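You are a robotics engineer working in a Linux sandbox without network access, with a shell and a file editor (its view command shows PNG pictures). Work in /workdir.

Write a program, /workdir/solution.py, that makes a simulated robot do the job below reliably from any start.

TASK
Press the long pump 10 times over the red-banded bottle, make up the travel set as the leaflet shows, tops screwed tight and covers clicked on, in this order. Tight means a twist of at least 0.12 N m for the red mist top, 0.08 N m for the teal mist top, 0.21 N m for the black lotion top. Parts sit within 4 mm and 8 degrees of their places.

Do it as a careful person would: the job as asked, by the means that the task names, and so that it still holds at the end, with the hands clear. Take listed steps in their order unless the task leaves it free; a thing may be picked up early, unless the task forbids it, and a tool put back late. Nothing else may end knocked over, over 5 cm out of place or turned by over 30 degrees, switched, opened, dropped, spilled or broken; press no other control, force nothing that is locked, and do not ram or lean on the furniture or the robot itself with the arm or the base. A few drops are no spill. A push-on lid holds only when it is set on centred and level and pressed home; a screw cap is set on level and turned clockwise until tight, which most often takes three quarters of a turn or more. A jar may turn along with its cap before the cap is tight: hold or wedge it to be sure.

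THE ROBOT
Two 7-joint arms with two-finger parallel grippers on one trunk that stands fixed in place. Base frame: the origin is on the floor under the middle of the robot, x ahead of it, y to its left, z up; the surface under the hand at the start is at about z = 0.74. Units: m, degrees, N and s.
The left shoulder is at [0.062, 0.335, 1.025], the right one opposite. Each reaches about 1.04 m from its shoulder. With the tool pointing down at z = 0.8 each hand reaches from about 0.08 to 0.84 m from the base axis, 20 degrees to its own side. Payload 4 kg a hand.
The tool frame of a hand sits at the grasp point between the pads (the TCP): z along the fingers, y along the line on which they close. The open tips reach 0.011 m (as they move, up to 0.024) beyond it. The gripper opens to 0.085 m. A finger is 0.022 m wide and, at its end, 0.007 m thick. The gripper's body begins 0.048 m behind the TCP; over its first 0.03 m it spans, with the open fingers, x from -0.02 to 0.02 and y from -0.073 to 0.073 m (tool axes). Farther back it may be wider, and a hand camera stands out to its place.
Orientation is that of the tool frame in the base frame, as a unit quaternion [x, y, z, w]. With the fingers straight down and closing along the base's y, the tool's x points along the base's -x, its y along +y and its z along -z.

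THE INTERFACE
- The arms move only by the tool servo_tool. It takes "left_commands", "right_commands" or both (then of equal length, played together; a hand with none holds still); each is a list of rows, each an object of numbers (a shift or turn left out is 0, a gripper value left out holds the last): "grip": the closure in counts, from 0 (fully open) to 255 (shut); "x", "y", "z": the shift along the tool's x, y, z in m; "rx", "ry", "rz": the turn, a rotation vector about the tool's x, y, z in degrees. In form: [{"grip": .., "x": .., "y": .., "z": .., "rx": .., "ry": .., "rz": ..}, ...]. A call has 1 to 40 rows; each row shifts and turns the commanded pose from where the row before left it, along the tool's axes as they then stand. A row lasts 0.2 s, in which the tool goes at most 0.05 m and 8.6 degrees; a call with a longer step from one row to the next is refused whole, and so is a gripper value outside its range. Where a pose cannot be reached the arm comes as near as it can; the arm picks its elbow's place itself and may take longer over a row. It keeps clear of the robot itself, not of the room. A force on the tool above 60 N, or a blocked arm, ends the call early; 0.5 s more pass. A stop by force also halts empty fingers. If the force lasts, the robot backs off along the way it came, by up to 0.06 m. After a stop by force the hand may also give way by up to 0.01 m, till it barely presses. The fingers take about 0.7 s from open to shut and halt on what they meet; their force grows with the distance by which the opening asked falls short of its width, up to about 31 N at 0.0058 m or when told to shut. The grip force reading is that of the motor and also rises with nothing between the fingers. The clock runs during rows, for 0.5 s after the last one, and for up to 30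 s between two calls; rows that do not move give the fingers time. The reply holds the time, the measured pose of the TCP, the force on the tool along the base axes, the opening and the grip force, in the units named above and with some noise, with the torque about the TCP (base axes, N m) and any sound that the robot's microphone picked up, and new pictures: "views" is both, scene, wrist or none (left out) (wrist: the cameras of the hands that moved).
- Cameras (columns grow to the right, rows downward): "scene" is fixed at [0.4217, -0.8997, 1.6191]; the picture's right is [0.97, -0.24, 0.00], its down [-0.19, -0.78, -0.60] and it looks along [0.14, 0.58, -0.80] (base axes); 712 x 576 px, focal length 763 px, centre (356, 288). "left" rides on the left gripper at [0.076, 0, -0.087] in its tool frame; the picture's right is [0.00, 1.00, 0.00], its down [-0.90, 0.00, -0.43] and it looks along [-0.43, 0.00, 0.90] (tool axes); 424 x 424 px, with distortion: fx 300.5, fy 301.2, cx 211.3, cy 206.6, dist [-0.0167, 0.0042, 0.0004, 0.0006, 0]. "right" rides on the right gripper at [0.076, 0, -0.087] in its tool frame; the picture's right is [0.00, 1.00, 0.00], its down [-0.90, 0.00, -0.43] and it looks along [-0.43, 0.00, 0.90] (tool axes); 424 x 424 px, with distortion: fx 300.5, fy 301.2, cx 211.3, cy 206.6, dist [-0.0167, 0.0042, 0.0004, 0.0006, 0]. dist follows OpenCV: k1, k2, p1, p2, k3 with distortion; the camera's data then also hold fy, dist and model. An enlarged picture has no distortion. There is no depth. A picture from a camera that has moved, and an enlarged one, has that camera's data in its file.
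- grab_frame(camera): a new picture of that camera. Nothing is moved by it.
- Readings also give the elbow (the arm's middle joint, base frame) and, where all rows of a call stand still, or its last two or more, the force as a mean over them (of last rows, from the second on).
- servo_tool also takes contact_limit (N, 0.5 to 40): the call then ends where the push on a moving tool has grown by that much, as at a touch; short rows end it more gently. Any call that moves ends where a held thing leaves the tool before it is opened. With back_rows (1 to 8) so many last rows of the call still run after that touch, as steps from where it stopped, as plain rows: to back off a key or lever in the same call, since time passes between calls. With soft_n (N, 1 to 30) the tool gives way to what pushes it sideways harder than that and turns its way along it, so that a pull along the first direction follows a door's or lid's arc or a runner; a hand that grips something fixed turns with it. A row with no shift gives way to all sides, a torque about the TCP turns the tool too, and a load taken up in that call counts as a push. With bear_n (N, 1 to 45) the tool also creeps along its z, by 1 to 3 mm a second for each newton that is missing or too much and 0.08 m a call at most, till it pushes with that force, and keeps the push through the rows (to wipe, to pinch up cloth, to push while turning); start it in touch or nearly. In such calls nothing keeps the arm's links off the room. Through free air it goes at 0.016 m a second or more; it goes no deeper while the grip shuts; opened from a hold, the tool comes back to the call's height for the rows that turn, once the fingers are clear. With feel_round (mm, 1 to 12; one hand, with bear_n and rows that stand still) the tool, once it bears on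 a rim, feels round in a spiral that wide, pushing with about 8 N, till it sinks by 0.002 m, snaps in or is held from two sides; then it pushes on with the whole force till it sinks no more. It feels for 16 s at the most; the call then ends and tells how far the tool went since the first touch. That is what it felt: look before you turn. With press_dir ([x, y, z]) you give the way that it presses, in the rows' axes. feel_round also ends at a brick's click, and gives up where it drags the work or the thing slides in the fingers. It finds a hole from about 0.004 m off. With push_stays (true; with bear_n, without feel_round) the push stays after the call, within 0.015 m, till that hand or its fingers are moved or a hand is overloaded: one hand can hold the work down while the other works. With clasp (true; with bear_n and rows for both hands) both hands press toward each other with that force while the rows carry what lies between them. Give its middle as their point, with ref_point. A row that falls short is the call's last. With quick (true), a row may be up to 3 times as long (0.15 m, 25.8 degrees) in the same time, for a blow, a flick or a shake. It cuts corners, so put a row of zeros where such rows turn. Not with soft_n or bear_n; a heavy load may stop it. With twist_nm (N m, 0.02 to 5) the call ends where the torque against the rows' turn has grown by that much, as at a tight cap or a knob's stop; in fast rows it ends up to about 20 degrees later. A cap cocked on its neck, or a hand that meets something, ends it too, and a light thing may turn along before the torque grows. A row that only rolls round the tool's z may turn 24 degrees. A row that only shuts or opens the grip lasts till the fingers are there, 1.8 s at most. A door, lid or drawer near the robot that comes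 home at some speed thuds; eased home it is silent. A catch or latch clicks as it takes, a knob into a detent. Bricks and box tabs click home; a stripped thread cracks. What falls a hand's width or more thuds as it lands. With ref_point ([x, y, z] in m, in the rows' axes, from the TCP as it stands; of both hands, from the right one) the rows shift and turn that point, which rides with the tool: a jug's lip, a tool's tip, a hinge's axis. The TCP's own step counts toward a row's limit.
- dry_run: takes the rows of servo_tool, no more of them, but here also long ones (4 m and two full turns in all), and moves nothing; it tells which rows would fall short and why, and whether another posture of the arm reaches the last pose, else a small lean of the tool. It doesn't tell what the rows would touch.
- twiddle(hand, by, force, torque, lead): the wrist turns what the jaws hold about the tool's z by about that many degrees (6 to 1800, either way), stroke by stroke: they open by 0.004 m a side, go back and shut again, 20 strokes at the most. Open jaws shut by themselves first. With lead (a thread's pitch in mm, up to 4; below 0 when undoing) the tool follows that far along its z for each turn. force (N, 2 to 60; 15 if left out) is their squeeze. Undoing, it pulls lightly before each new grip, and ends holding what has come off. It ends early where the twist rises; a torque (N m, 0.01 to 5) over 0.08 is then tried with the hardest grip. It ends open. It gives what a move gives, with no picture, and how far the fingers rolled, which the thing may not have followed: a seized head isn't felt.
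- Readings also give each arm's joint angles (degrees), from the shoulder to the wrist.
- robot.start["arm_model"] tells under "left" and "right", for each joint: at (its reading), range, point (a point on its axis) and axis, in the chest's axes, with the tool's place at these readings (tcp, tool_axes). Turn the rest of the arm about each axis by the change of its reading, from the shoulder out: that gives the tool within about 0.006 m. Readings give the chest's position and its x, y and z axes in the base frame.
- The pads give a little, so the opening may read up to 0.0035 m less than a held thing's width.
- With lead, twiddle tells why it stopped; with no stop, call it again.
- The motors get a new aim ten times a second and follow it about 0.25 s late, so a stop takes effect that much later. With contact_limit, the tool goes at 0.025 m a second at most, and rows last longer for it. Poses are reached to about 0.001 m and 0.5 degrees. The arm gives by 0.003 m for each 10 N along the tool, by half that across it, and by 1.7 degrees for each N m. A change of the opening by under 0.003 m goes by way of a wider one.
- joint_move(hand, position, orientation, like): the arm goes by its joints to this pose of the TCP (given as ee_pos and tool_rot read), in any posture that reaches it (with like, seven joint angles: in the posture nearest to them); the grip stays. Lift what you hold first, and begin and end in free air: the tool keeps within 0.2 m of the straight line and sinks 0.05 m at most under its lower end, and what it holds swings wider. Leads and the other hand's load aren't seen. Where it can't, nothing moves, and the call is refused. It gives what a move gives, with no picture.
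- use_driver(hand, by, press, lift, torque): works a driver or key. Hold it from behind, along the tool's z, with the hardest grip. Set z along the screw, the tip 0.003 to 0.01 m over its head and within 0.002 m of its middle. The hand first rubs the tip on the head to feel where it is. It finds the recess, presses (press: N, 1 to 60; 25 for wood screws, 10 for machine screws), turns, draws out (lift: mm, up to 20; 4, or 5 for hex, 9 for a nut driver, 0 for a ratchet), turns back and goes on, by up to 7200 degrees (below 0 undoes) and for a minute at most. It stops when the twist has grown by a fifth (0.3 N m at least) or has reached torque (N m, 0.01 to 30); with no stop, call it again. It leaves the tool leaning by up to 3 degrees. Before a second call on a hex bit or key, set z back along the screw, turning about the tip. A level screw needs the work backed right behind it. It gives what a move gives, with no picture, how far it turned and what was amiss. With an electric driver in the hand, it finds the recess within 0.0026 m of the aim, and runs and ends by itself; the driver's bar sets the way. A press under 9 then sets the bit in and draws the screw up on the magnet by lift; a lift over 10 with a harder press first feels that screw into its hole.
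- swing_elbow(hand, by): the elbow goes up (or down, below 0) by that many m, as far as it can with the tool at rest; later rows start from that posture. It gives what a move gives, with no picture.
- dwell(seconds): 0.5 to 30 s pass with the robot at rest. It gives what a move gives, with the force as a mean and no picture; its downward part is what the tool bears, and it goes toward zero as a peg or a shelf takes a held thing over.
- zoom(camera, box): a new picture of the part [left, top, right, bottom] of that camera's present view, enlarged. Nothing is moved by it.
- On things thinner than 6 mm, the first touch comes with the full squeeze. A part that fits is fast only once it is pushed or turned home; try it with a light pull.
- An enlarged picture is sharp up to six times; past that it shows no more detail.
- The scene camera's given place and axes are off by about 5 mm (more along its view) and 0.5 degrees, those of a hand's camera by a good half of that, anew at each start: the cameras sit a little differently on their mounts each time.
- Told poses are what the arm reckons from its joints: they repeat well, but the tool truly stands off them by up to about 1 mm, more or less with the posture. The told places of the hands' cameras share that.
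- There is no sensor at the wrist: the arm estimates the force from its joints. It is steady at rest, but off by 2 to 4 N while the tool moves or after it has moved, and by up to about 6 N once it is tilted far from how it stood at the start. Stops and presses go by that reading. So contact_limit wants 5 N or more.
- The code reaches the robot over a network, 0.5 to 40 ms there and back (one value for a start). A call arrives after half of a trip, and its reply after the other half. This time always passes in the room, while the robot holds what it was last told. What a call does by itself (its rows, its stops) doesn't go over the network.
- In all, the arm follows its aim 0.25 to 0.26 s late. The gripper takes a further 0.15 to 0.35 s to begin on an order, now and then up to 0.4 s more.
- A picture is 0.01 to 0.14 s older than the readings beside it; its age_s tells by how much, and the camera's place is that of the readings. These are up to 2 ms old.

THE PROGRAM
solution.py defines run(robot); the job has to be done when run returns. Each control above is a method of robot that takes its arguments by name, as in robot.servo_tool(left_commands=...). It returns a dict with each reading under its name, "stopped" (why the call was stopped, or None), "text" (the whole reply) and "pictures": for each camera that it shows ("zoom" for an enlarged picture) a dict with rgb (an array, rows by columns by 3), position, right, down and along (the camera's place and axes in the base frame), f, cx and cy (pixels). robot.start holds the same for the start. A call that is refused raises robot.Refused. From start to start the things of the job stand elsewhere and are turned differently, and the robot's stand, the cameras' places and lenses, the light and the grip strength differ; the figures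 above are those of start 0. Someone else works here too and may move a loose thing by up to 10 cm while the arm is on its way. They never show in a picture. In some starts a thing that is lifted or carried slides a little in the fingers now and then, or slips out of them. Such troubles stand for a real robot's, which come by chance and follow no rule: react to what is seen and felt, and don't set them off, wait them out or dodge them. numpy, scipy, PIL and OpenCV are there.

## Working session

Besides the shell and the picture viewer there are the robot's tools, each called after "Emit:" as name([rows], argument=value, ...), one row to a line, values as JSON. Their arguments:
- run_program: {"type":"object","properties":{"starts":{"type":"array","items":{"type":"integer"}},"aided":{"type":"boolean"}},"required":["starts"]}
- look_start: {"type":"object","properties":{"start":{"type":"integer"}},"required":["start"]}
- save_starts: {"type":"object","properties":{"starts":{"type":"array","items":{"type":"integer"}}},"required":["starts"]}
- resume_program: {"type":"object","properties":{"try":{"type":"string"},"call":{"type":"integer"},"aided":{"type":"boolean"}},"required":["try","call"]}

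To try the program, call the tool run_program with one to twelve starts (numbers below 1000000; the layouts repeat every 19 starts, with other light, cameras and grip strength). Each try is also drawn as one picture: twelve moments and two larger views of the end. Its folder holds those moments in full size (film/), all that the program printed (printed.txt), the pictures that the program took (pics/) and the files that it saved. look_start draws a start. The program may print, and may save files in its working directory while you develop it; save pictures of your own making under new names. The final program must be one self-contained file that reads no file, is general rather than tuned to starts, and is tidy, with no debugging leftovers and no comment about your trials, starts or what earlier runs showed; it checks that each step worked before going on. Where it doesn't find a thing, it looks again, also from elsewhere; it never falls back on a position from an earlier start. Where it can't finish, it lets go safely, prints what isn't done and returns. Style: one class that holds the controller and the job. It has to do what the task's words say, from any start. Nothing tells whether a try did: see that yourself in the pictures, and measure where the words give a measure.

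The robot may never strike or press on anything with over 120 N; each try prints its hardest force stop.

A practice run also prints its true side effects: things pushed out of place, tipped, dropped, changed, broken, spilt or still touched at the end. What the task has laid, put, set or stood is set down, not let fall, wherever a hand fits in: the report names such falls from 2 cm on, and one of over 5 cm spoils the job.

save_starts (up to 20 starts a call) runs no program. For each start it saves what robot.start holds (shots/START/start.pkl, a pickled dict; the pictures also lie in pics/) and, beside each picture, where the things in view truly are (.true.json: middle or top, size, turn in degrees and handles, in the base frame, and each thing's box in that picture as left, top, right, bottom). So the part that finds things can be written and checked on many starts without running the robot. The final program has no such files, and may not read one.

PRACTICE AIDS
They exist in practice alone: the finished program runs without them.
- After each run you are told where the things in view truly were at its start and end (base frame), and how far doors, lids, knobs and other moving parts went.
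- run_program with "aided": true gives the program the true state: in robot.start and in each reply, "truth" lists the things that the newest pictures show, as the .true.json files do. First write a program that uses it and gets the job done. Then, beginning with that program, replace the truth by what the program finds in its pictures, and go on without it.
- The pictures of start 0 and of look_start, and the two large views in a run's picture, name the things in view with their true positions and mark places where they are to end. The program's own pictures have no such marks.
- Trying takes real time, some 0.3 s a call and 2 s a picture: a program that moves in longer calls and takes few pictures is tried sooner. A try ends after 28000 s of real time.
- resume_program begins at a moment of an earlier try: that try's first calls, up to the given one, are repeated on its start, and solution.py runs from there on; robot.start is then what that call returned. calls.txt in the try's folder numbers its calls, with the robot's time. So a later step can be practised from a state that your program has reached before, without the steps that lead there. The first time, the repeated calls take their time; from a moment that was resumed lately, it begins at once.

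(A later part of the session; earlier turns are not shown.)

```bash
cd /workdir && ls && cat src/a_head.py src/b_move.py
```

```text
__pycache__
build.sh
camu.py
dev
last.sh
lg.sh
mk.sh
mont.py
off
pics
runs
shots
solution.py
src
start0
tt.py
v
"""Fill the red-banded bottle and make up the travel set.

The right hand does the work and its camera does all the looking.  The left hand holds each
bottle while its top is screwed on.  A pose is (x, y, z, yaw, pitch): at yaw 0 and pitch 0 the
fingers point down with the camera on the robot's side; pitch leans them away from the camera.
"""
import itertools
from functools import partial

import cv2
import numpy as np
from scipy import ndimage
from scipy.optimize import least_squares
from scipy.spatial.distance import cdist
from scipy.spatial.transform import Rotation

TABLE = 0.74
SHOULDER = {'left': np.array([0.062, 0.335, 1.025]), 'right': np.array([0.062, -0.335, 1.025])}
CAMERA, CAMERA_AXIS = np.array([0.076, 0, -0.087]), np.array([-0.429, 0, 0.903])    # in the tool's frame
SURVEY = [(0.36, -0.60, 1.06, -20, 10), (0.56, -0.52, 1.04, 0, 25), (0.54, -0.40, 1.03, 10, 30),
          (0.48, -0.26, 1.06, 70, 20), (0.56, -0.36, 1.05, 70, 25), (0.50, -0.44, 1.05, 90, 25),
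          (0.54, -0.50, 1.08, 175, 15), (0.56, -0.36, 1.08, 190, 15), (0.44, -0.06, 1.05, 270, 0),
          (0.56, -0.48, 1.07, 270, 20), (0.68, -0.42, 1.04, 285, 25)]
LEFT_PARK = (0.40, 0.40, 1.15)
LEFT_WAIT = np.array([0.43, 0.02, 0.99, 90, -80])
LEFT_POSTURE = [20, 48, 22, 124, 84, -95, -11]
YAWS = np.arange(-40.0, 390, 10)
PITCHES = (0, 10, -10, 20, -20, 30, -30, 40, -40, 50)
STROKE = (290, 200, 110)                # the right hand's yaws on a top, from the left hand's heading
MAP_ORIGIN, MAP_SIZE, MAP_STEP = np.array([0.10, -1.00]), np.array([1.00, 1.30]), 0.005
WORK_MIDDLE, WORK_HALF = np.array([0.58, -0.42]), np.array([0.34, 0.46])

COLOURS = ('red', 'teal', 'black')
THINGS = ['pump', 'red bottle', 'teal bottle', 'black bottle', 'jar', 'red cover', 'teal cover',
          'red top', 'teal top', 'black top', 'caddy']
HOLES = {'red': -0.075, 'teal': -0.027, 'black': 0.021, 'jar': 0.073}   # along the caddy
CADDY_FLOOR, CADDY_TOP = 0.006, 0.030
BOTTLE_TALL = 0.091
RACK_TOP = 0.080
PUMP_TALL, PUMP_STROKE, SPOUT_REACH, PUMP_PRESSES = 0.208, 0.020, 0.062, 10
TUBE_LONG = 0.073
THREAD_PITCH = 0.003
TOP_SET, TOP_TIGHT = 0.0852, 0.0808     # a top's collar over its bottle's foot
COVER_SEAT = 0.0145                     # a cover's rim over the foot of its top's collar
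TWIST = {'red': 0.12, 'teal': 0.08, 'black': 0.21}

# How each kind of thing is gripped: its width, the room beside each finger, how far the finger
# tips reach past its axis, and the height over its foot that the fingers stay above.
GRIPS = {'bottle': (0.031, 0.008, 0.016, 0.047), 'top': (0.023, 0.006, 0.006, 0.002),
         'cover': (0.0185, 0.009, 0.009, 0.010), 'jar': (0.042, 0.008, 0.008, 0.028),
         'caddy': (0.068, 0.008, 0.012, 0.007)}
LIFTS = {'bottle': 0.015, 'top': TUBE_LONG + 0.012, 'cover': 0.02, 'jar': 0.02, 'caddy': 0.015}
# The least likeness at which a kind of thing counts as seen.
SURE = {'bottle': 0.18, 'top': 0.35, 'cover': 0.5, 'jar': 0.35, 'pump': 0.22, 'caddy': 0.45,
        'mark': 0.18, 'spout': 0.2}
# Upright parts of each kind: (middle along it, half length, half width, rounding, low, high).
PARTS = {'bottle': [(0, 0, 0, 0.0157, 0, 0.076), (0, 0, 0, 0.0105, 0.076, BOTTLE_TALL)],
         'top': [(0, 0, 0, 0.0115, 0, 0.015), (0, 0, 0, 0.008, 0.015, 0.039), (0, 0, 0, 0.002, -TUBE_LONG, 0)],
         'spout': [(0.012, 0.009, 0, 0.006, 0.027, 0.036)],
         'cover': [(0, 0, 0, 0.0095, 0, 0.028)], 'jar': [(0, 0, 0, 0.021, 0, 0.043)],
         'caddy': [(0, 0.1075, 0.034, 0, 0, CADDY_TOP)], 'rack': [(0, 0.035, 0.075, 0, 0, RACK_TOP - 0.002)],
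         'pump': [(0, 0, 0, 0.037, 0, 0.140), (0, 0, 0, 0.017, 0.140, 0.170), (0, 0, 0, 0.013, 0.170, PUMP_TALL),
                  (0.032, 0.030, 0, 0.008, 0.190, PUMP_TALL)],
         'leaflet': [(0.1 + 0.5 * low, 0.1, 0.22, 0, low, low + 0.02) for low in np.arange(0, 0.27, 0.02)]}

# Colours are (red over green, green over blue, brightness) as logarithms, less those of the table.
# A tint gives the weights by which it stands out at an edge, then its lower and upper bounds.
TINTS = {'red': [(3, 0, 0), (0.35, -9, -9), (9, 0.4, 9)],
         'teal': [(-3, 0, 0), (-9, -0.65, -9), (-0.42, 0.05, 9)],
         'black': [(0, 0, -1.7), (-0.3, -9, -9), (0.2, 9, -0.6)],
         'grey': [(-4, -4, 0), (-0.4, -0.65, -9), (-0.06, -0.15, 9)],
         'light': [(0, 0, 4), (-9, -9, -9), (9, 9, 9)],
         'shade': [(0, 0, -2.5), (-9, -9, -9), (9, 9, 9)]}


def arc(tint, radius, height, first, last, count, inward=(-1, 0), alone=True):
    """Outline points on a level ring; angles count from the side that faces the camera.

    inward is the step in (radius, height) onto the tinted side; alone says that the tint
    does not go on beyond the edge.
    """
    return [[radius, height, angle, *inward, alone, *np.ravel(TINTS[tint])]
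            for angle in np.linspace(first, last, count)]


def flanks(tint, radius, low, high, count):
    """Outline points on the two sides of an upright cylinder."""
    return [row for height in np.linspace(low, high, count)
            for row in arc(tint, radius, height, -90, 90, 2)]


def outlines():
    """The outline of each thing, with heights counted from the face that it stands on."""
    shapes = {
        'jar': arc('grey', 0.0205, 0.043, 95, 265, 14) + arc('grey', 0.021, 0.0405, -65, 65, 8, alone=False)
        + arc('grey', 0.021, 0.0, -50, 50, 4, (0, 1)),
        'pump': arc('black', 0.0162, 0.144, -80, 80, 10) + flanks('black', 0.0162, 0.146, 0.157, 3)
        + arc('black', 0.013, PUMP_TALL, 110, 250, 8),
        'hole': arc('shade', 0.0164, CADDY_TOP, -170, 170, 20, alone=False),
        'big hole': arc('shade', 0.0219, CADDY_TOP, -170, 170, 20, alone=False),
        'neck': arc('light', 0.0105, 0.0787, -90, 90, 14, alone=False)
        + arc('light', 0.0093, 0.0797, -90, 90, 14, (1, 0), alone=False),
    }
    for tint in COLOURS:
        shapes[tint + ' bottle'] = (arc(tint, 0.0156, 0.0360, -60, 60, 10, (0, 1))
                                    + arc(tint, 0.0156, 0.0538, -60, 60, 10, (0, -1))
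                                    + flanks(tint, 0.0156, 0.042, 0.048, 2) + shapes['neck'][::3])
        shapes[tint + ' top'] = arc(tint, 0.0111, 0.001, -80, 80, 10) + flanks(tint, 0.0111, 0.003, 0.012, 3)
    shapes['black top'] += arc('black', 0.0075, 0.035, 120, 240, 5)
    for tint in COLOURS[:2]:
        shapes[tint + ' top'] += arc(tint, 0.0059, 0.0388, 90, 270, 8)
        shapes[tint + ' cover'] = arc(tint, 0.0087, 0.028, -171, 171, 20)
    return {name: np.array(rows, float) for name, rows in shapes.items()}


def heading(degrees):
    """The level unit vector of an azimuth."""
    angle = np.radians(degrees)
    return np.stack([np.cos(angle), np.sin(angle)], -1)


def azimuth(vector):
    return np.degrees(np.arctan2(vector[..., 1], vector[..., 0]))


def wrap(degrees):
    return (degrees + 180) % 360 - 180


def grid(centre, half, step):
    """A grid of places about a centre, as rows x columns x 2."""
    half = np.broadcast_to(half, 2)
    axes = [c + step * np.arange(-round(h / step), round(h / step) + 1) for c, h in zip(centre, half)]
    return np.dstack(np.meshgrid(*axes, indexing='ij'))


def project(view, points):
    """Pixels of points in a picture; points behind the camera land far outside it."""
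    seen = (points - view['place']) @ (view['lens'] @ view['axes']).T
    return (seen[..., :2] / np.maximum(seen[..., 2:], 1e-4)).astype(np.float32)


def cast(view, pixels, height):
    """Where the rays through pixels meet a level plane."""
    rays = np.c_[pixels, np.ones(len(pixels))] @ np.linalg.inv(view['lens']).T @ view['axes']
    return view['place'] + rays * (height - view['place'][2]) / rays[:, 2:]


def sample(image, pixels):
    """The image's values at an array of pixels."""
    flat = np.clip(pixels.reshape(-1, 2), -1, 1000)
    padded = np.resize(flat, (-(-len(flat) // 1024), 1024, 2))
    values = cv2.remap(image, padded, None, cv2.INTER_LINEAR, borderMode=cv2.BORDER_REPLICATE)
    return values.reshape(-1, *image.shape[2:])[:len(flat)].reshape(pixels.shape[:-1] + image.shape[2:])


def in_sight(view, pixels):
    """Which pixels lie in the picture and clear of the fingers."""
    aside, row = np.abs(pixels[..., 0] - view['lens'][0, 2]), pixels[..., 1]
    between = aside < 2100 * view['gap'] / 2 + 5
    return (aside < 205) & (row > 4) & (row < np.where(between, 390, 230 + 200 * view['gap']))


def kind_of(name):
    return name.split()[-1]


def attitude(poses):
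    """The tool's rotation at one pose or many."""
    angles = np.asarray(poses, float)[..., 3:5] * [1, -1]
    return Rotation.from_euler('ZY', angles, degrees=True) * Rotation.from_quat([0, 1, 0, 0])


def shifted(poses, level=(0, 0), up=0.0, back=0.0):
    """Poses moved by a level step, upward, and back along the fingers."""
    poses = np.array(poses, float)
    poses[..., :3] += attitude(poses).apply([0, 0, -back]) + [0, 0, up]
    poses[..., :2] += level
    return poses


def densify(path, step, turn):
    """The poses along a path of straight legs, at most a step and a turn apart."""
    legs = [np.array(path[:1], float)]
    for start, end in zip(path, path[1:]):
        change = np.subtract(end, start)
        count = max(np.linalg.norm(change[:3]) / step, np.hypot(*change[3:]) / turn, 1)
        legs.append(np.linspace(start, end, int(np.ceil(count)) + 1)[1:])
    return np.vstack(legs)


def best_first(poses, costs):
    """The poses that will do, in the order of their costs."""
    order = np.argsort(costs)
    return np.asarray(poses)[order[np.isfinite(costs[order])]]


def finger_tip(gap):
    """How far the finger tips reach beyond the TCP at an opening."""
    return np.sqrt(0.0575 ** 2 - (gap / 2 - 0.0057) ** 2) - 0.033


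def hand_balls(gap):
    """The hand at an opening, as balls (x, y, z, radius) in the tool's frame."""
    half, tip = gap / 2, finger_tip(gap)
    swing = 0.68 - 9.4 * gap
    knuckle = np.array([0.0306 + 0.0317 * np.cos(swing), -0.083 + 0.0317 * np.sin(swing)])
    joint = np.array([half + 0.0255, tip - 0.0505])
    finger = [(0.0075, half + 0.0035, tip - 0.0035, 0.0035), (0.0075, half + 0.0035, tip - 0.013, 0.0035),
              (0.006, half + 0.006, tip - 0.026, 0.006), (0.006, half + 0.015, tip - 0.039, 0.007),
              (0.006, *joint, 0.007), (0.005, *(joint + knuckle) / 2, 0.008), (0.005, *knuckle, 0.008),
              (0.013, half / 2 + 0.011, tip / 2 - 0.06, 0.007)]
    balls = [(a * x, b * y, z, radius) for x, y, z, radius in finger for a in (-1, 1) for b in (-1, 1)]
    balls += [(0, y, -0.068, 0.02) for y in (-0.02, 0, 0.02)]
    balls += [(0, 0, -0.105, 0.04), (0, 0, -0.14, 0.044), (0, 0, -0.19, 0.048), (0, 0, -0.25, 0.048),
              (0, 0, -0.31, 0.06), (0.076, 0, -0.098, 0.026), (0.055, 0, -0.125, 0.026),
              (0.068, -0.025, -0.165, 0.03), (0.068, 0.025, -0.165, 0.03), (-0.05, 0, -0.105, 0.022)]
    return np.array(balls)


def open_gap(name):
    width, spare = GRIPS[kind_of(name)][:2]
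    return width + 2 * spare


def gripping(name, place, base, yaw, pitch):
    """The poses in which the fingers grip a thing that stands at a place."""
    width, _, past, floor = GRIPS[kind_of(name)]
    lean = np.radians(pitch)
    height = base + floor + 0.011 * np.abs(np.sin(lean)) + past * np.cos(lean)
    poses = np.stack(np.broadcast_arrays(place[..., 0], place[..., 1], height, yaw, pitch), -1)
    return shifted(poses, back=finger_tip(width) - past)


def parts_of(name):
    return PARTS[kind_of(name)] + (PARTS['spout'] if name == 'black top' else [])


def skin_of(name, yaw):
    """Points on a thing's surface, from the middle of its foot."""
    points = []
    for middle, long, wide, rounding, low, high in parts_of(name):
        for along, side in itertools.product(np.unique(np.linspace(-long, long, 9)), {-wide, wide}):
            ring = ((middle + along) * heading(yaw) + side * heading(yaw + 90)
                    + np.unique(rounding * heading(np.arange(0, 360, 60)), axis=0))
            points += [(*place, height) for place in ring for height in np.linspace(low, high, 3)]
    return np.array(points)


class TravelSet:
    """The controller and the job.  A step that cannot go on raises RuntimeError."""

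    def __init__(self, robot):
        self.robot = robot
        self.now = dict(robot.start)
        self.shapes = outlines()
        self.mount, self.table = np.zeros(6), TABLE
        self.things = {}        # name: {'place': (x, y), 'base': height of its foot, 'yaw': degrees}
        self.held = None        # the right hand's load: {'name', 'foot': in the tool's frame, 'turn', 'pitch'}
        self.placed = []        # the things that are in the set
        self.way = None         # the heading from which the left hand reaches the caddy
        self.clutter = None     # distances to whatever else stands on the table
        self.table_edge = 0.3
        self.presses = 0

    # ---------------------------------------------------------------- moving

    def frame(self, hand='right'):
        return np.array(self.now[hand + '_ee_pos'], float), Rotation.from_quat(self.now[hand + '_tool_rot'])

    def pose(self, hand='right'):
        """The hand's pose, with the yaw counted on as the last joint stands."""
        place, rotation = self.frame(hand)
        yaw = azimuth(rotation.apply([0, 1, 0])) - 90
        fingers = rotation.apply([0, 0, 1])
        roll = self.now[hand + '_joint angles'][6]
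        near = azimuth(place - SHOULDER[hand]) + 180 + (roll if hand == 'right' else -roll)
        pitch = np.degrees(np.arctan2(fingers[:2] @ heading(yaw), -fingers[2]))
        return np.r_[place, near + wrap(yaw - near), pitch]

    def gap(self, hand='right'):
        return self.now[hand + '_finger_gap']

    def servo(self, hand, rows, **options):
        """Play rows; gives why they were stopped, or None."""
        for first in range(0, len(rows), 40):
            self.now.update(self.robot.servo_tool(**{hand + '_commands': rows[first:first + 40]}, **options))
            if self.now['stopped']:
                break
        if self.held:
            self.track_load()
        return self.now['stopped']

    def track_load(self):
        """Note where the held thing is now; it is an error if it has left the fingers."""
        name = self.held['name']
        if self.gap() < GRIPS[kind_of(name)][0] - 0.008:
            self.held = None
            raise RuntimeError(f'the {name} slipped out of the fingers')
        place, rotation = self.frame()
        foot = place + rotation.apply(self.held['foot'])
        self.things[name] = {'place': foot[:2], 'base': foot[2], 'yaw': self.pose()[3] + self.held['turn']}

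    def rows(self, hand, path, step, turn):
        """The rows that lead from where the hand is through the poses of a path."""
        poses = densify([self.pose(hand), *path], step, turn)
        rotations = Rotation.concatenate([self.frame(hand)[1], attitude(poses[1:])])
        shifts = rotations[:-1].inv().apply(np.diff(poses[:, :3], axis=0))
        turns = (rotations[:-1].inv() * rotations[1:]).as_rotvec(degrees=True)
        return [dict(zip(('x', 'y', 'z', 'rx', 'ry', 'rz'), map(float, row))) for row in np.c_[shifts, turns]]

    def move(self, path, hand='right', step=0.04, gap=None, **options):
        """Go through poses in straight legs; gives why the hand was stopped, or None."""
        rows = self.rows(hand, path, step, 8.0)
        if gap is not None:
            rows[0]['grip'] = self.counts(gap)
        return self.servo(hand, rows, **options)

    def glide(self, path, hand='right', **options):
        """A move through free air, which nothing should stop."""
        stopped = self.move(path, hand, **options)
        if stopped or np.linalg.norm(self.frame(hand)[0] - path[-1][:3]) > 0.02:
            raise RuntimeError(f'the {hand} hand fell short: {stopped}')

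    def settle(self, pose, hand='right', point=(0, 0, 0)):
        """Go to a nearby pose, and correct until a point of the tool is where that pose puts it."""
        aim = pose[:3] + attitude(pose).apply(point)
        self.glide([pose], hand, step=0.02)
        for _ in range(3):
            place, rotation = self.frame(hand)
            error = aim - place - rotation.apply(point)
            if np.linalg.norm(error[:2]) < 0.0004 and abs(error[2]) < 0.001:
                break
            self.nudge(error, hand)

    def nudge(self, shift, hand='right', rows=1, **options):
        """Shift the commanded pose by a step in base axes."""
        step = self.frame(hand)[1].inv().apply(shift) / rows
        return self.servo(hand, [dict(zip('xyz', map(float, step)))] * rows, **options)

    @staticmethod
    def counts(gap):
        return int(np.interp(gap, [0, 0.0184, 0.0312, 0.0583, 0.085], [255, 200, 160, 80, 0]))

    def fingers(self, gap, hand='right'):
        self.servo(hand, [{'grip': self.counts(gap)}])

    def in_reach(self, path, hand='right'):
        rows = self.rows(hand, path, 0.15, 40)
        try:
            return 'short' not in self.robot.dry_run(**{hand + '_commands': rows})['text']
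        except self.robot.Refused:
            return False

    # ---------------------------------------------------------------- planning

    def distances(self, points, skip, hand):
        """How far points are from the table, the things on it and the other hand, up to 0.1 m."""
        nearest = np.minimum(points[:, 2] - self.table, 0.1)
        if self.clutter is not None:
            cells = (points - np.r_[MAP_ORIGIN, self.table]) / MAP_STEP
            nearest = np.minimum(nearest, ndimage.map_coordinates(self.clutter, cells.T, order=1, mode='nearest'))
        for name, thing in self.things.items():
            if name in skip or (self.held and name == self.held['name']):
                continue
            offset = points[:, :2] - thing['place']
            close = np.flatnonzero((offset ** 2).sum(1) < (0.45 if name == 'leaflet' else 0.2) ** 2)
            along, side = (offset[close] @ heading(thing['yaw'] + turn) for turn in (0, 90))
            height = points[close, 2] - thing['base']
            for middle, long, wide, rounding, low, high in parts_of(name):
                level = np.hypot(np.maximum(np.abs(along - middle) - long, 0), np.maximum(np.abs(side) - wide, 0))
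                upright = np.maximum(np.maximum(low - height, height - high), 0)
                nearest[close] = np.minimum(nearest[close], np.hypot(np.maximum(level - rounding, 0), upright))
        other = 'left' if hand == 'right' else 'right'
        if other not in skip:
            place, rotation = self.frame(other)
            balls = hand_balls(self.gap(other))
            close = np.flatnonzero(np.linalg.norm(points - place - rotation.apply([0, 0, -0.15]), axis=1) < 0.32)
            apart = cdist(points[close], place + rotation.apply(balls[:, :3])) - balls[:, 3]
            nearest[close] = np.minimum(nearest[close], apart.min(1))
        return nearest

    def room(self, poses, balls, skip=(), hand='right'):
        """The clearance of each ball at each pose."""
        poses = np.atleast_2d(poses)
        points = poses[:, None, :3] + balls[:, :3] @ attitude(poses).as_matrix().transpose(0, 2, 1)
        return self.distances(points.reshape(-1, 3), skip, hand).reshape(len(poses), -1) - balls[:, 3]

    @staticmethod
    def strain(poses, hand='right'):
        """How near the arm is to its limits at each pose: 0 at ease, 1 at about the limit."""
        poses = np.atleast_2d(poses)
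        fingers = attitude(poses).apply([0, 0, 1])
        wrist = poses[:, :3] - 0.3095 * fingers - SHOULDER[hand]
        span = np.linalg.norm(wrist, axis=1)
        limits = [(span - (0.67 if hand == 'right' else 0.61)) / 0.06, (0.32 - span) / 0.06, np.zeros(len(poses))]
        if hand == 'right':
            dip = np.arccos(np.clip((span ** 2 - 0.078) / (0.629 * span), -1, 1)) - np.arcsin(wrist[:, 2] / span)
            forearm = np.c_[heading(azimuth(wrist)) * np.cos(dip)[:, None], -np.sin(dip)]
            bend = np.degrees(np.arccos(np.clip((forearm * fingers).sum(1), -1, 1)))
            limits += [(np.abs(poses[:, 3] - azimuth(wrist) - 180) - 150) / 40, (bend - 100) / 17]
        return np.max(limits, 0)

    def hazard(self, poses, balls, skip=(), hand='right'):
        """A cost for each pose that grows as it nears things or the arm's limits; inf if it won't do."""
        room, strain = self.room(poses, balls, skip, hand), self.strain(poses, hand)
        nearness = np.clip(1 - room / 0.03, 0, 1) / np.maximum(room, 1e-4) * (0.001 + 0.12 * balls[:, 3]).clip(0, 0.004)
        return np.where((room.min(1) > 0.001) & (strain < 1), nearness.sum(1) + 0.5 * strain ** 2, np.inf)

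    def load_balls(self):
        """The held thing as points in the tool's frame."""
        pose = self.pose()
        skin = attitude(pose).inv().apply(skin_of(self.held['name'], pose[3] + self.held['turn']))
        return np.c_[skin + self.held['foot'], np.zeros(len(skin))]

    def route(self, goal, hand, gap):
        """A way to a pose that keeps clear of everything, rising or drawing back as needed, or None."""
        start = self.pose(hand)
        balls = hand_balls(self.gap(hand))
        if gap is not None:
            balls = np.unique(np.vstack([balls, hand_balls(gap)]), axis=0)
        if hand == 'right' and self.held:
            balls = np.vstack([balls, self.load_balls()])

        def toll(path):
            poses = densify(path, 0.012, 5)[1:]
            leaving = (np.abs(poses - start) < [0.007, 0.007, 0.007, 3, 3]).all(1)
            costs = np.where(leaving, 0, self.hazard(poses, balls, hand=hand))
            return np.linalg.norm(np.diff(path, axis=0)[:, :3], axis=1).sum() + 0.1 * costs.sum()

        def exits(pose):
            inward = SHOULDER[hand][:2] - pose[:2]
            inward *= 0.12 / np.linalg.norm(inward)
            rear = -0.09 * heading(pose[3]) * np.sign(pose[4] + 1)
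            ways = [way for up in (0, 0.04, 0.08, 0.13, 0.19) for way in (
                [shifted(pose, up=up)], [shifted(pose, inward, up)],
                [shifted(pose, rear, min(up, 0.02)), shifted(pose, rear, up)])]
            return [(toll([pose, *way]), way) for way in ways]

        pairs = [(cost + more, out, back[::-1]) for (cost, out), (more, back) in itertools.product(exits(start), exits(goal))]
        bounds = [ends + np.linalg.norm(out[-1][:3] - back[0][:3]) for ends, out, back in pairs]
        ways = []
        for index in np.argsort(bounds):
            if bounds[index] > (ways[2][0] if len(ways) > 2 else 99):
                break
            ends, out, back = pairs[index]
            ways = sorted(ways + [(ends + toll([out[-1], back[0]]), [*out, *back, goal])], key=lambda way: way[0])
        for cost, path in ways[:8]:
            path = [b for a, b in zip([start] + path, path) if np.abs(b - a).max() > 1e-6] or [goal]
            if np.isfinite(cost) and self.in_reach(path, hand):
                return path
        return None

    def travel(self, goals, hand='right', gap=None):
        """Go to the first of these poses to which there is a clear way; gives which it was."""
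        for index, goal in enumerate(np.reshape(goals, (-1, 5))[:10]):
            path = self.route(goal, hand, gap)
            if path:
                self.glide(path, hand, step=0.025 if self.held else 0.04, gap=gap)
                return index
        raise RuntimeError(f'the {hand} hand has no clear way')
```

```bash
cd /workdir && cat src/c_see.py
```

```text
    # ---------------------------------------------------------------- seeing

    def develop(self, picture, gap):
        """A picture of the right camera, undistorted, in colours relative to the table's."""
        lens = np.array([[picture['f'], 0, picture['cx']],
                         [0, picture.get('fy', picture['f']), picture['cy']], [0, 0, 1]])
        rgb = picture['rgb']
        if picture.get('dist') is not None:
            rgb = cv2.undistort(rgb, lens, np.array(picture['dist'], float))
        image = cv2.GaussianBlur(np.log(rgb.astype(np.float32) + 6), (0, 0), 0.6)
        image = image @ np.float32([[1, 0, 1 / 3], [-1, 1, 1 / 3], [0, -1, 1 / 3]])
        pixels = image[:230:3, ::3].reshape(-1, 3)
        warm = pixels[:, 0] + pixels[:, 1] > 0.35
        view = {'image': image - np.median(pixels[warm] if warm.any() else pixels, 0),
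                'lens': lens, 'gap': gap,
                'told': (np.array(picture['position'], float),
                         np.array([picture['right'], picture['down'], picture['along']], float))}
        return self.mounted(view, self.mount)

    @staticmethod
    def mounted(view, mount):
        """The view with the camera shifted and turned on its mount."""
        place, axes = view['told']
        return dict(view, place=place + mount[:3] @ axes,
                    axes=Rotation.from_rotvec(mount[3:6]).as_matrix() @ axes)

    def flatten(self, view, step):
        """The picture laid out on the table, and which of its cells the camera sees."""
        cells = grid(MAP_ORIGIN + MAP_SIZE / 2, MAP_SIZE / 2, step)
        pixels = project(view, np.dstack([cells, np.full(cells.shape[:2], self.table)]))
        return sample(view['image'], pixels), in_sight(view, pixels)

    def grain_matches(self, views):
        """Patches of wood grain found in two views each: (view, view, pixels, pixels)."""
        step, patch, play = 0.001, 24, 16
        reach = patch + play
        flats = []
        for view in views:
            image, seen = self.flatten(view, step)
            grey = np.ascontiguousarray(image[..., 2])
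            flats.append((cv2.GaussianBlur(grey, (0, 0), 0.8) - cv2.GaussianBlur(grey, (0, 0), 6),
                          ndimage.minimum_filter(seen, 2 * reach + 1, mode='constant')))
        matches = []
        for (i, (one, seen)), (j, (other, also)) in itertools.combinations(enumerate(flats), 2):
            found = []
            for row, col in np.argwhere((seen & also)[::30, ::30]) * 30:
                fit = cv2.matchTemplate(other[row - reach:row + reach + 1, col - reach:col + reach + 1],
                                        one[row - patch:row + patch + 1, col - patch:col + patch + 1],
                                        cv2.TM_CCOEFF_NORMED)
                a, b = np.unravel_index(fit.argmax(), fit.shape)
                if fit[a, b] < 0.7 or min(a, b) < 1 or max(a, b) > 2 * play - 1:
                    continue
                peak = fit[a - 1:a + 2, b - 1:b + 2]
                mixed = (peak[2, 2] + peak[0, 0] - peak[2, 0] - peak[0, 2]) / 4
                bend = -np.array([[peak[:, 1] @ [1, -2, 1], mixed], [mixed, peak[1] @ [1, -2, 1]]])
                if np.linalg.eigvalsh(bend)[0] > 0.003:
                    shift = np.linalg.solve(bend, [peak[2, 1] - peak[0, 1], peak[1, 2] - peak[1, 0]]) / 2
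                    found.append([[row, col], [row + a - play + shift[0], col + b - play + shift[1]]])
            if found:
                points = np.dstack([MAP_ORIGIN + step * np.array(found), np.full((len(found), 2), self.table)])
                matches.append((i, j, project(views[i], points[:, 0]), project(views[j], points[:, 1])))
        return matches

    def calibrate(self, views):
        """Find how the camera sits on its mount, so that the table's grain agrees in all views."""
        matches = self.grain_matches(views)
        count = sum(len(match[2]) for match in matches)
        if count < 100:
            return views
        spread = np.array([0.003, 0.003, 0.006, 0.006, 0.006, 0.006, 0.001])

        def misfit(guess):
            seated = [self.mounted(view, guess * spread) for view in views]
            height = TABLE + guess[6] * spread[6]
            gaps = np.vstack([(cast(seated[i], a, height) - cast(seated[j], b, height))[:, :2]
                              / (seated[i]['place'][2] - height) for i, j, a, b in matches]).ravel() / 0.0015
            return np.r_[np.sign(gaps) * np.sqrt(np.log1p(gaps ** 2) * 100 / count), guess]

        found = least_squares(misfit, np.zeros(7), max_nfev=60).x * spread
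        self.mount, self.table = found[:6], TABLE + found[6]
        return [self.mounted(view, self.mount) for view in views]

    def likeness(self, view, shape, places, base, play, tinted=True):
        """How well an outline fits the picture at each place, from -1 to 1; 0 where out of sight.

        play is how far off, in metres, the place may be and still fit.  Unless tinted, the
        edges alone count, which places them more exactly.
        """
        radius, height, angle, out, up, alone = shape[:, :6].T
        weights, lower, upper = np.split(shape[:, 6:].astype(np.float32), 3, 1)
        seen = in_sight(view, project(view, np.c_[places, np.full(len(places), base + height.mean())]))
        fit = np.zeros(len(places))
        if not seen.any():
            return fit
        places = places[seen, None]
        toward = view['place'][:2] - places
        half = np.arccos(np.minimum(radius / np.linalg.norm(toward, axis=2), 0.5))
        way = heading(azimuth(toward) + angle * half / (np.pi / 2))
        points = np.dstack([places + way * radius[:, None], np.broadcast_to(base + height, half.shape)])
        inward = np.dstack([way * out[:, None], np.broadcast_to(up, half.shape)])
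        pixels = project(view, points)
        across = project(view, points + 0.001 * inward) - pixels
        length = np.maximum(1.6, play * view['lens'][0, 0] / np.linalg.norm(points - view['place'], axis=2))
        across *= (length / (np.linalg.norm(across, axis=2) + 1e-6))[..., None]
        inner, outer, beyond = (sample(view['image'], pixels + k * across) for k in (1, -1, -2.2))
        edges = ((inner - outer) * weights).sum(2)
        if tinted:
            within, without = (np.clip(np.minimum(colour - lower, upper - colour).min(2) / 0.15 + slack, 0, 1)
                               for colour, slack in ((inner, 1), (beyond, 0.3)))
            marks = np.tanh(edges) * within * (1 - alone * without)
            fit[seen] = marks.mean(1) - 0.5 * marks.std(1)
        else:
            fit[seen] = np.tanh(edges / 2).mean(1)
        return fit

    def agreement(self, views, shape, places, base, play, tinted=True):
        """The likeness at each place in the views that show it best."""
        fits = np.sort([self.likeness(view, shape, places.reshape(-1, 2), base, play, tinted)
                        for view in views], 0)
        return np.average(fits[-3:], 0, [1, 2, 2][-len(views):]).reshape(places.shape[:-1])

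    def sharpen(self, views, shape, place, base):
        """Home in on an outline near a place; gives the place and how well the outline fits."""
        for play, tinted in ((0.002, True), (0.001, False), (0.0005, False), (0.00025, False)):
            places = grid(place, 2 * play, play / 2)
            fits = self.agreement(views, shape, places, base, play, tinted)
            weights = np.maximum(fits - fits.max() + 0.02, 0) ** 2
            place = np.tensordot(weights, places, 2) / weights.sum()
        return place, float(self.agreement(views, shape, place[None], base, 0.0015)[0])

    def candidates(self, views, name, base, centre, half):
        """The likeliest places of a round thing in a region, as (place, fit), the best first."""
        places = grid(centre, half, 0.004)
        fits = self.agreement(views, self.shapes[name], places, base, 0.003)
        peaks = np.argwhere(fits == ndimage.maximum_filter(fits, 5))
        peaks = peaks[np.argsort(-fits[tuple(peaks.T)])[:6]]
        found = [self.sharpen(views, self.shapes[name], places[tuple(peak)], base) for peak in peaks]
        return sorted(found, key=lambda item: -item[1])

    def mark_of(self, slot):
        """The outline that shows at one of the caddy's holes, and the height that it counts from."""
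        name = slot if slot == 'jar' else slot + ' bottle'
        if name in self.placed:
            return self.shapes[name], self.table + CADDY_FLOOR
        return self.shapes['big hole' if slot == 'jar' else 'hole'], self.table

    def find_caddy(self, views, centre, half):
        """The caddy's (x, y, yaw) from its holes and what stands in them, and how well they fit."""
        step = 0.003
        places = grid(centre, np.add(half, 0.08), step)
        marks = [self.mark_of(slot) for slot in HOLES]
        along = np.array(list(HOLES.values()))
        maps = [self.agreement(views, shape, places, base, step) for shape, base in marks]
        best = (-np.inf, None)
        for yaw in range(0, 360, 2):
            shifts = np.round(along[:, None] * heading(yaw) / step).astype(int)
            fits = sum(np.roll(fit, -shift, (0, 1)) for fit, shift in zip(maps, shifts))
            if fits.max() > best[0]:
                best = fits.max(), places[np.unravel_index(fits.argmax(), fits.shape)] + along[:, None] * heading(yaw)
        holes, fits = zip(*(self.sharpen(views, shape, hole, base) for hole, (shape, base) in zip(best[1], marks)))
        way, middle = np.polyfit(along, holes, 1, w=np.maximum(fits, 0.01) ** 2)
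        return np.r_[middle, azimuth(way)], float(np.sort(fits)[1:].mean())

    def find_spout(self, views, place):
        """The azimuth of the long pump's spout, and how well it shows."""
        turns = np.arange(0, 360, 0.5)
        along = np.linspace(0.4, 0.92, 7)[:, None, None] * SPOUT_REACH
        height = np.full((len(along), len(turns)), self.table + PUMP_TALL - 0.006)
        fits = 0
        for view in views:
            def warmth(side):
                points = np.dstack([place + along * heading(turns) + side * heading(turns + 90), height])
                return sample(view['image'], project(view, points)) @ [2, 2, 1]
            middle = np.mean([warmth(side) for side in np.linspace(-0.005, 0.005, 5)], 0)
            marks = np.tanh(((warmth(0.018) + warmth(-0.018)) / 2 - middle) / 2)
            fits = fits + (marks.mean(0) + marks.min(0)) / 2 / len(views)
        fits = ndimage.gaussian_filter1d(fits, 4, mode='wrap')
        return turns[fits.argmax()], fits.max()

    def look(self):
        """A picture from the right hand at rest."""
        self.servo('right', [{}], views='wrist')
        return self.develop(self.now['pictures']['right'], self.gap())

    def outlook(self, name, angles):
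        """Pictures of a thing from above, for each (turn from outward, pitch) that the arm gets to."""
        thing, views = self.things[name], []
        target = np.r_[thing['place'], self.table + (0.19 if name == 'pump' else 0.04)]
        outward = azimuth(target - SHOULDER['right'])
        for turn, pitch in angles:
            if self.held:
                pitch = np.clip(pitch, self.held['pitch'] - 20, self.held['pitch'] + 20)
            poses, costs = [], []
            for far, more, lean in itertools.product((0.24, 0.28, 0.33, 0.38), (0, -20, 20), (0, -10, 10)):
                pose = np.r_[target, outward + turn + more, pitch + lean]
                pose[:3] -= attitude(pose).apply(CAMERA + far * np.array([-0.3, 0, 0.954]))
                poses.append(pose)
                costs.append(abs(far - 0.27) + abs(more) / 200 + abs(lean) / 100 + 20 * max(0.93 - pose[2], 0))
            costs = costs + self.hazard(poses, hand_balls(0.085))
            try:
                self.travel(best_first(poses, costs)[:3], gap=None if self.held else 0.085)
            except RuntimeError:
                continue
            views.append(self.look())
        return views

    def spot(self, name, views, centre, half):
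        """Look for a thing in a region of the views; notes its place and tells whether it shows."""
        kind = kind_of(name)
        base = self.things[name]['base'] if name in self.things else self.table + RACK_TOP * (kind == 'top')
        yaw = self.things[name]['yaw'] if name in self.things else 0.0
        if kind == 'caddy':
            found, fit = self.find_caddy(views, centre, half)
            options = [(found[:2], fit)]
            yaw = found[2]
        else:
            others = [thing['place'] for other, thing in self.things.items()
                      if other != name and kind_of(other) in ('bottle', 'cover', 'jar', 'pump')
                      and abs(thing['base'] - base) < 0.003 and not (self.held and self.held['name'] == other)]
            options = [(place, fit) for place, fit in self.candidates(views, name, base, centre, half)
                       if all(np.linalg.norm(place - other) > 0.018 for other in others)]
        if not options or options[0][1] < SURE[kind]:
            return False
        self.things[name] = {'place': options[0][0], 'base': base, 'yaw': yaw}
        if kind == 'caddy':
            for part in self.placed:
                self.things[part]['place'] = self.hole(part.split()[0])
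        if kind == 'top' and base < self.table + RACK_TOP + 0.002:
            self.note_rack()
        return True

    def hole(self, slot):
        caddy = self.things['caddy']
        return caddy['place'] + HOLES[slot] * heading(caddy['yaw'])

    def note_rack(self):
        """Place the rack by the tops that stand in it; they face the robot."""
        names = [tint + ' top' for tint in COLOURS]
        if 'rack' not in self.things and all(name in self.things for name in names):
            places = np.array([self.things[name]['place'] for name in names])
            across = np.linalg.svd(places - places.mean(0))[2][1]
            yaw = azimuth(across * np.sign(-across[0]))
            self.things['rack'] = {'place': places.mean(0), 'base': self.table, 'yaw': yaw}
            for name in names:
                self.things[name]['yaw'] = yaw

    def search(self, name):
        """Look for a thing that isn't where it was: around its last place, then all over the table."""
        views = self.outlook(name, ((40, 20), (90, 10), (160, -10)))
        if views and self.spot(name, views, self.things[name]['place'], 0.14):
            return
        for pose in SURVEY:
            self.travel(pose)
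            views.append(self.look())
        if not self.spot(name, views, WORK_MIDDLE, WORK_HALF):
            raise RuntimeError(f'the {name} is not to be found')

    def map_table(self, views):
        """Find the table's near edge, the leaflet, and whatever else stands about."""
        cells = grid(MAP_ORIGIN + MAP_SIZE / 2, MAP_SIZE / 2, MAP_STEP)
        wood = seen = 0
        for view in views:
            image, inside = self.flatten(view, MAP_STEP)
            wood = wood + (inside & (np.abs(image[..., 0] - 0.01) < 0.12) & (np.abs(image[..., 1] - 0.06) < 0.29)
                           & (image[..., 2] > -0.9))
            seen = seen + inside
        share = wood / np.maximum(seen, 1)
        rise = np.convolve(share[:70, 40:200].mean(1), [1, 1, 1, -1, -1, -1], 'valid')
        self.table_edge = MAP_ORIGIN[0] + MAP_STEP * (rise.argmax() + 2.5)

        feet = grid((0.82, -0.42), (0.2, 0.22), MAP_STEP).reshape(-1, 2)
        best = (0.3, None)
        for yaw in range(-24, 25, 2):
            line = feet[:, None] + np.linspace(-0.2, 0.2, 21)[:, None] * heading(yaw + 90)
            before, behind = (sample(np.float32(share), np.float32((line + step * heading(yaw) - MAP_ORIGIN) / MAP_STEP)[..., ::-1])
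                              for step in (-0.008, 0.008))
            fits = (before - behind).mean(1)
            if fits.max() > best[0]:
                best = fits.max(), {'place': feet[fits.argmax()], 'base': self.table, 'yaw': yaw}
        if best[1]:
            self.things['leaflet'] = best[1]

        footing = np.min([self.footing(name, cells) for name in self.things], 0)
        taken = (wood == 0) & (cells[..., 0] > self.table_edge + 0.015) & (footing > 0.012)
        taken = ndimage.binary_opening(taken, np.ones((3, 3)))
        depth = ndimage.distance_transform_edt(taken) * MAP_STEP
        height = np.where(taken, np.clip(0.03 + 4 * (depth - 0.02), 0.03, 0.11), -1)
        solid = np.arange(0, 0.24, MAP_STEP) <= height[..., None]
        self.clutter = np.float32(ndimage.distance_transform_edt(~solid) * MAP_STEP - MAP_STEP / 2)

    def footing(self, name, places):
        """How far places on the table are from a thing, seen from above."""
        thing = self.things[name]
        along, side = ((places - thing['place']) @ heading(thing['yaw'] + turn) for turn in (0, 90))
        return np.min([np.hypot(np.maximum(np.abs(along - middle) - long, 0), np.maximum(np.abs(side) - wide, 0))
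                       - rounding for middle, long, wide, rounding, _, _ in parts_of(name)], 0)
```

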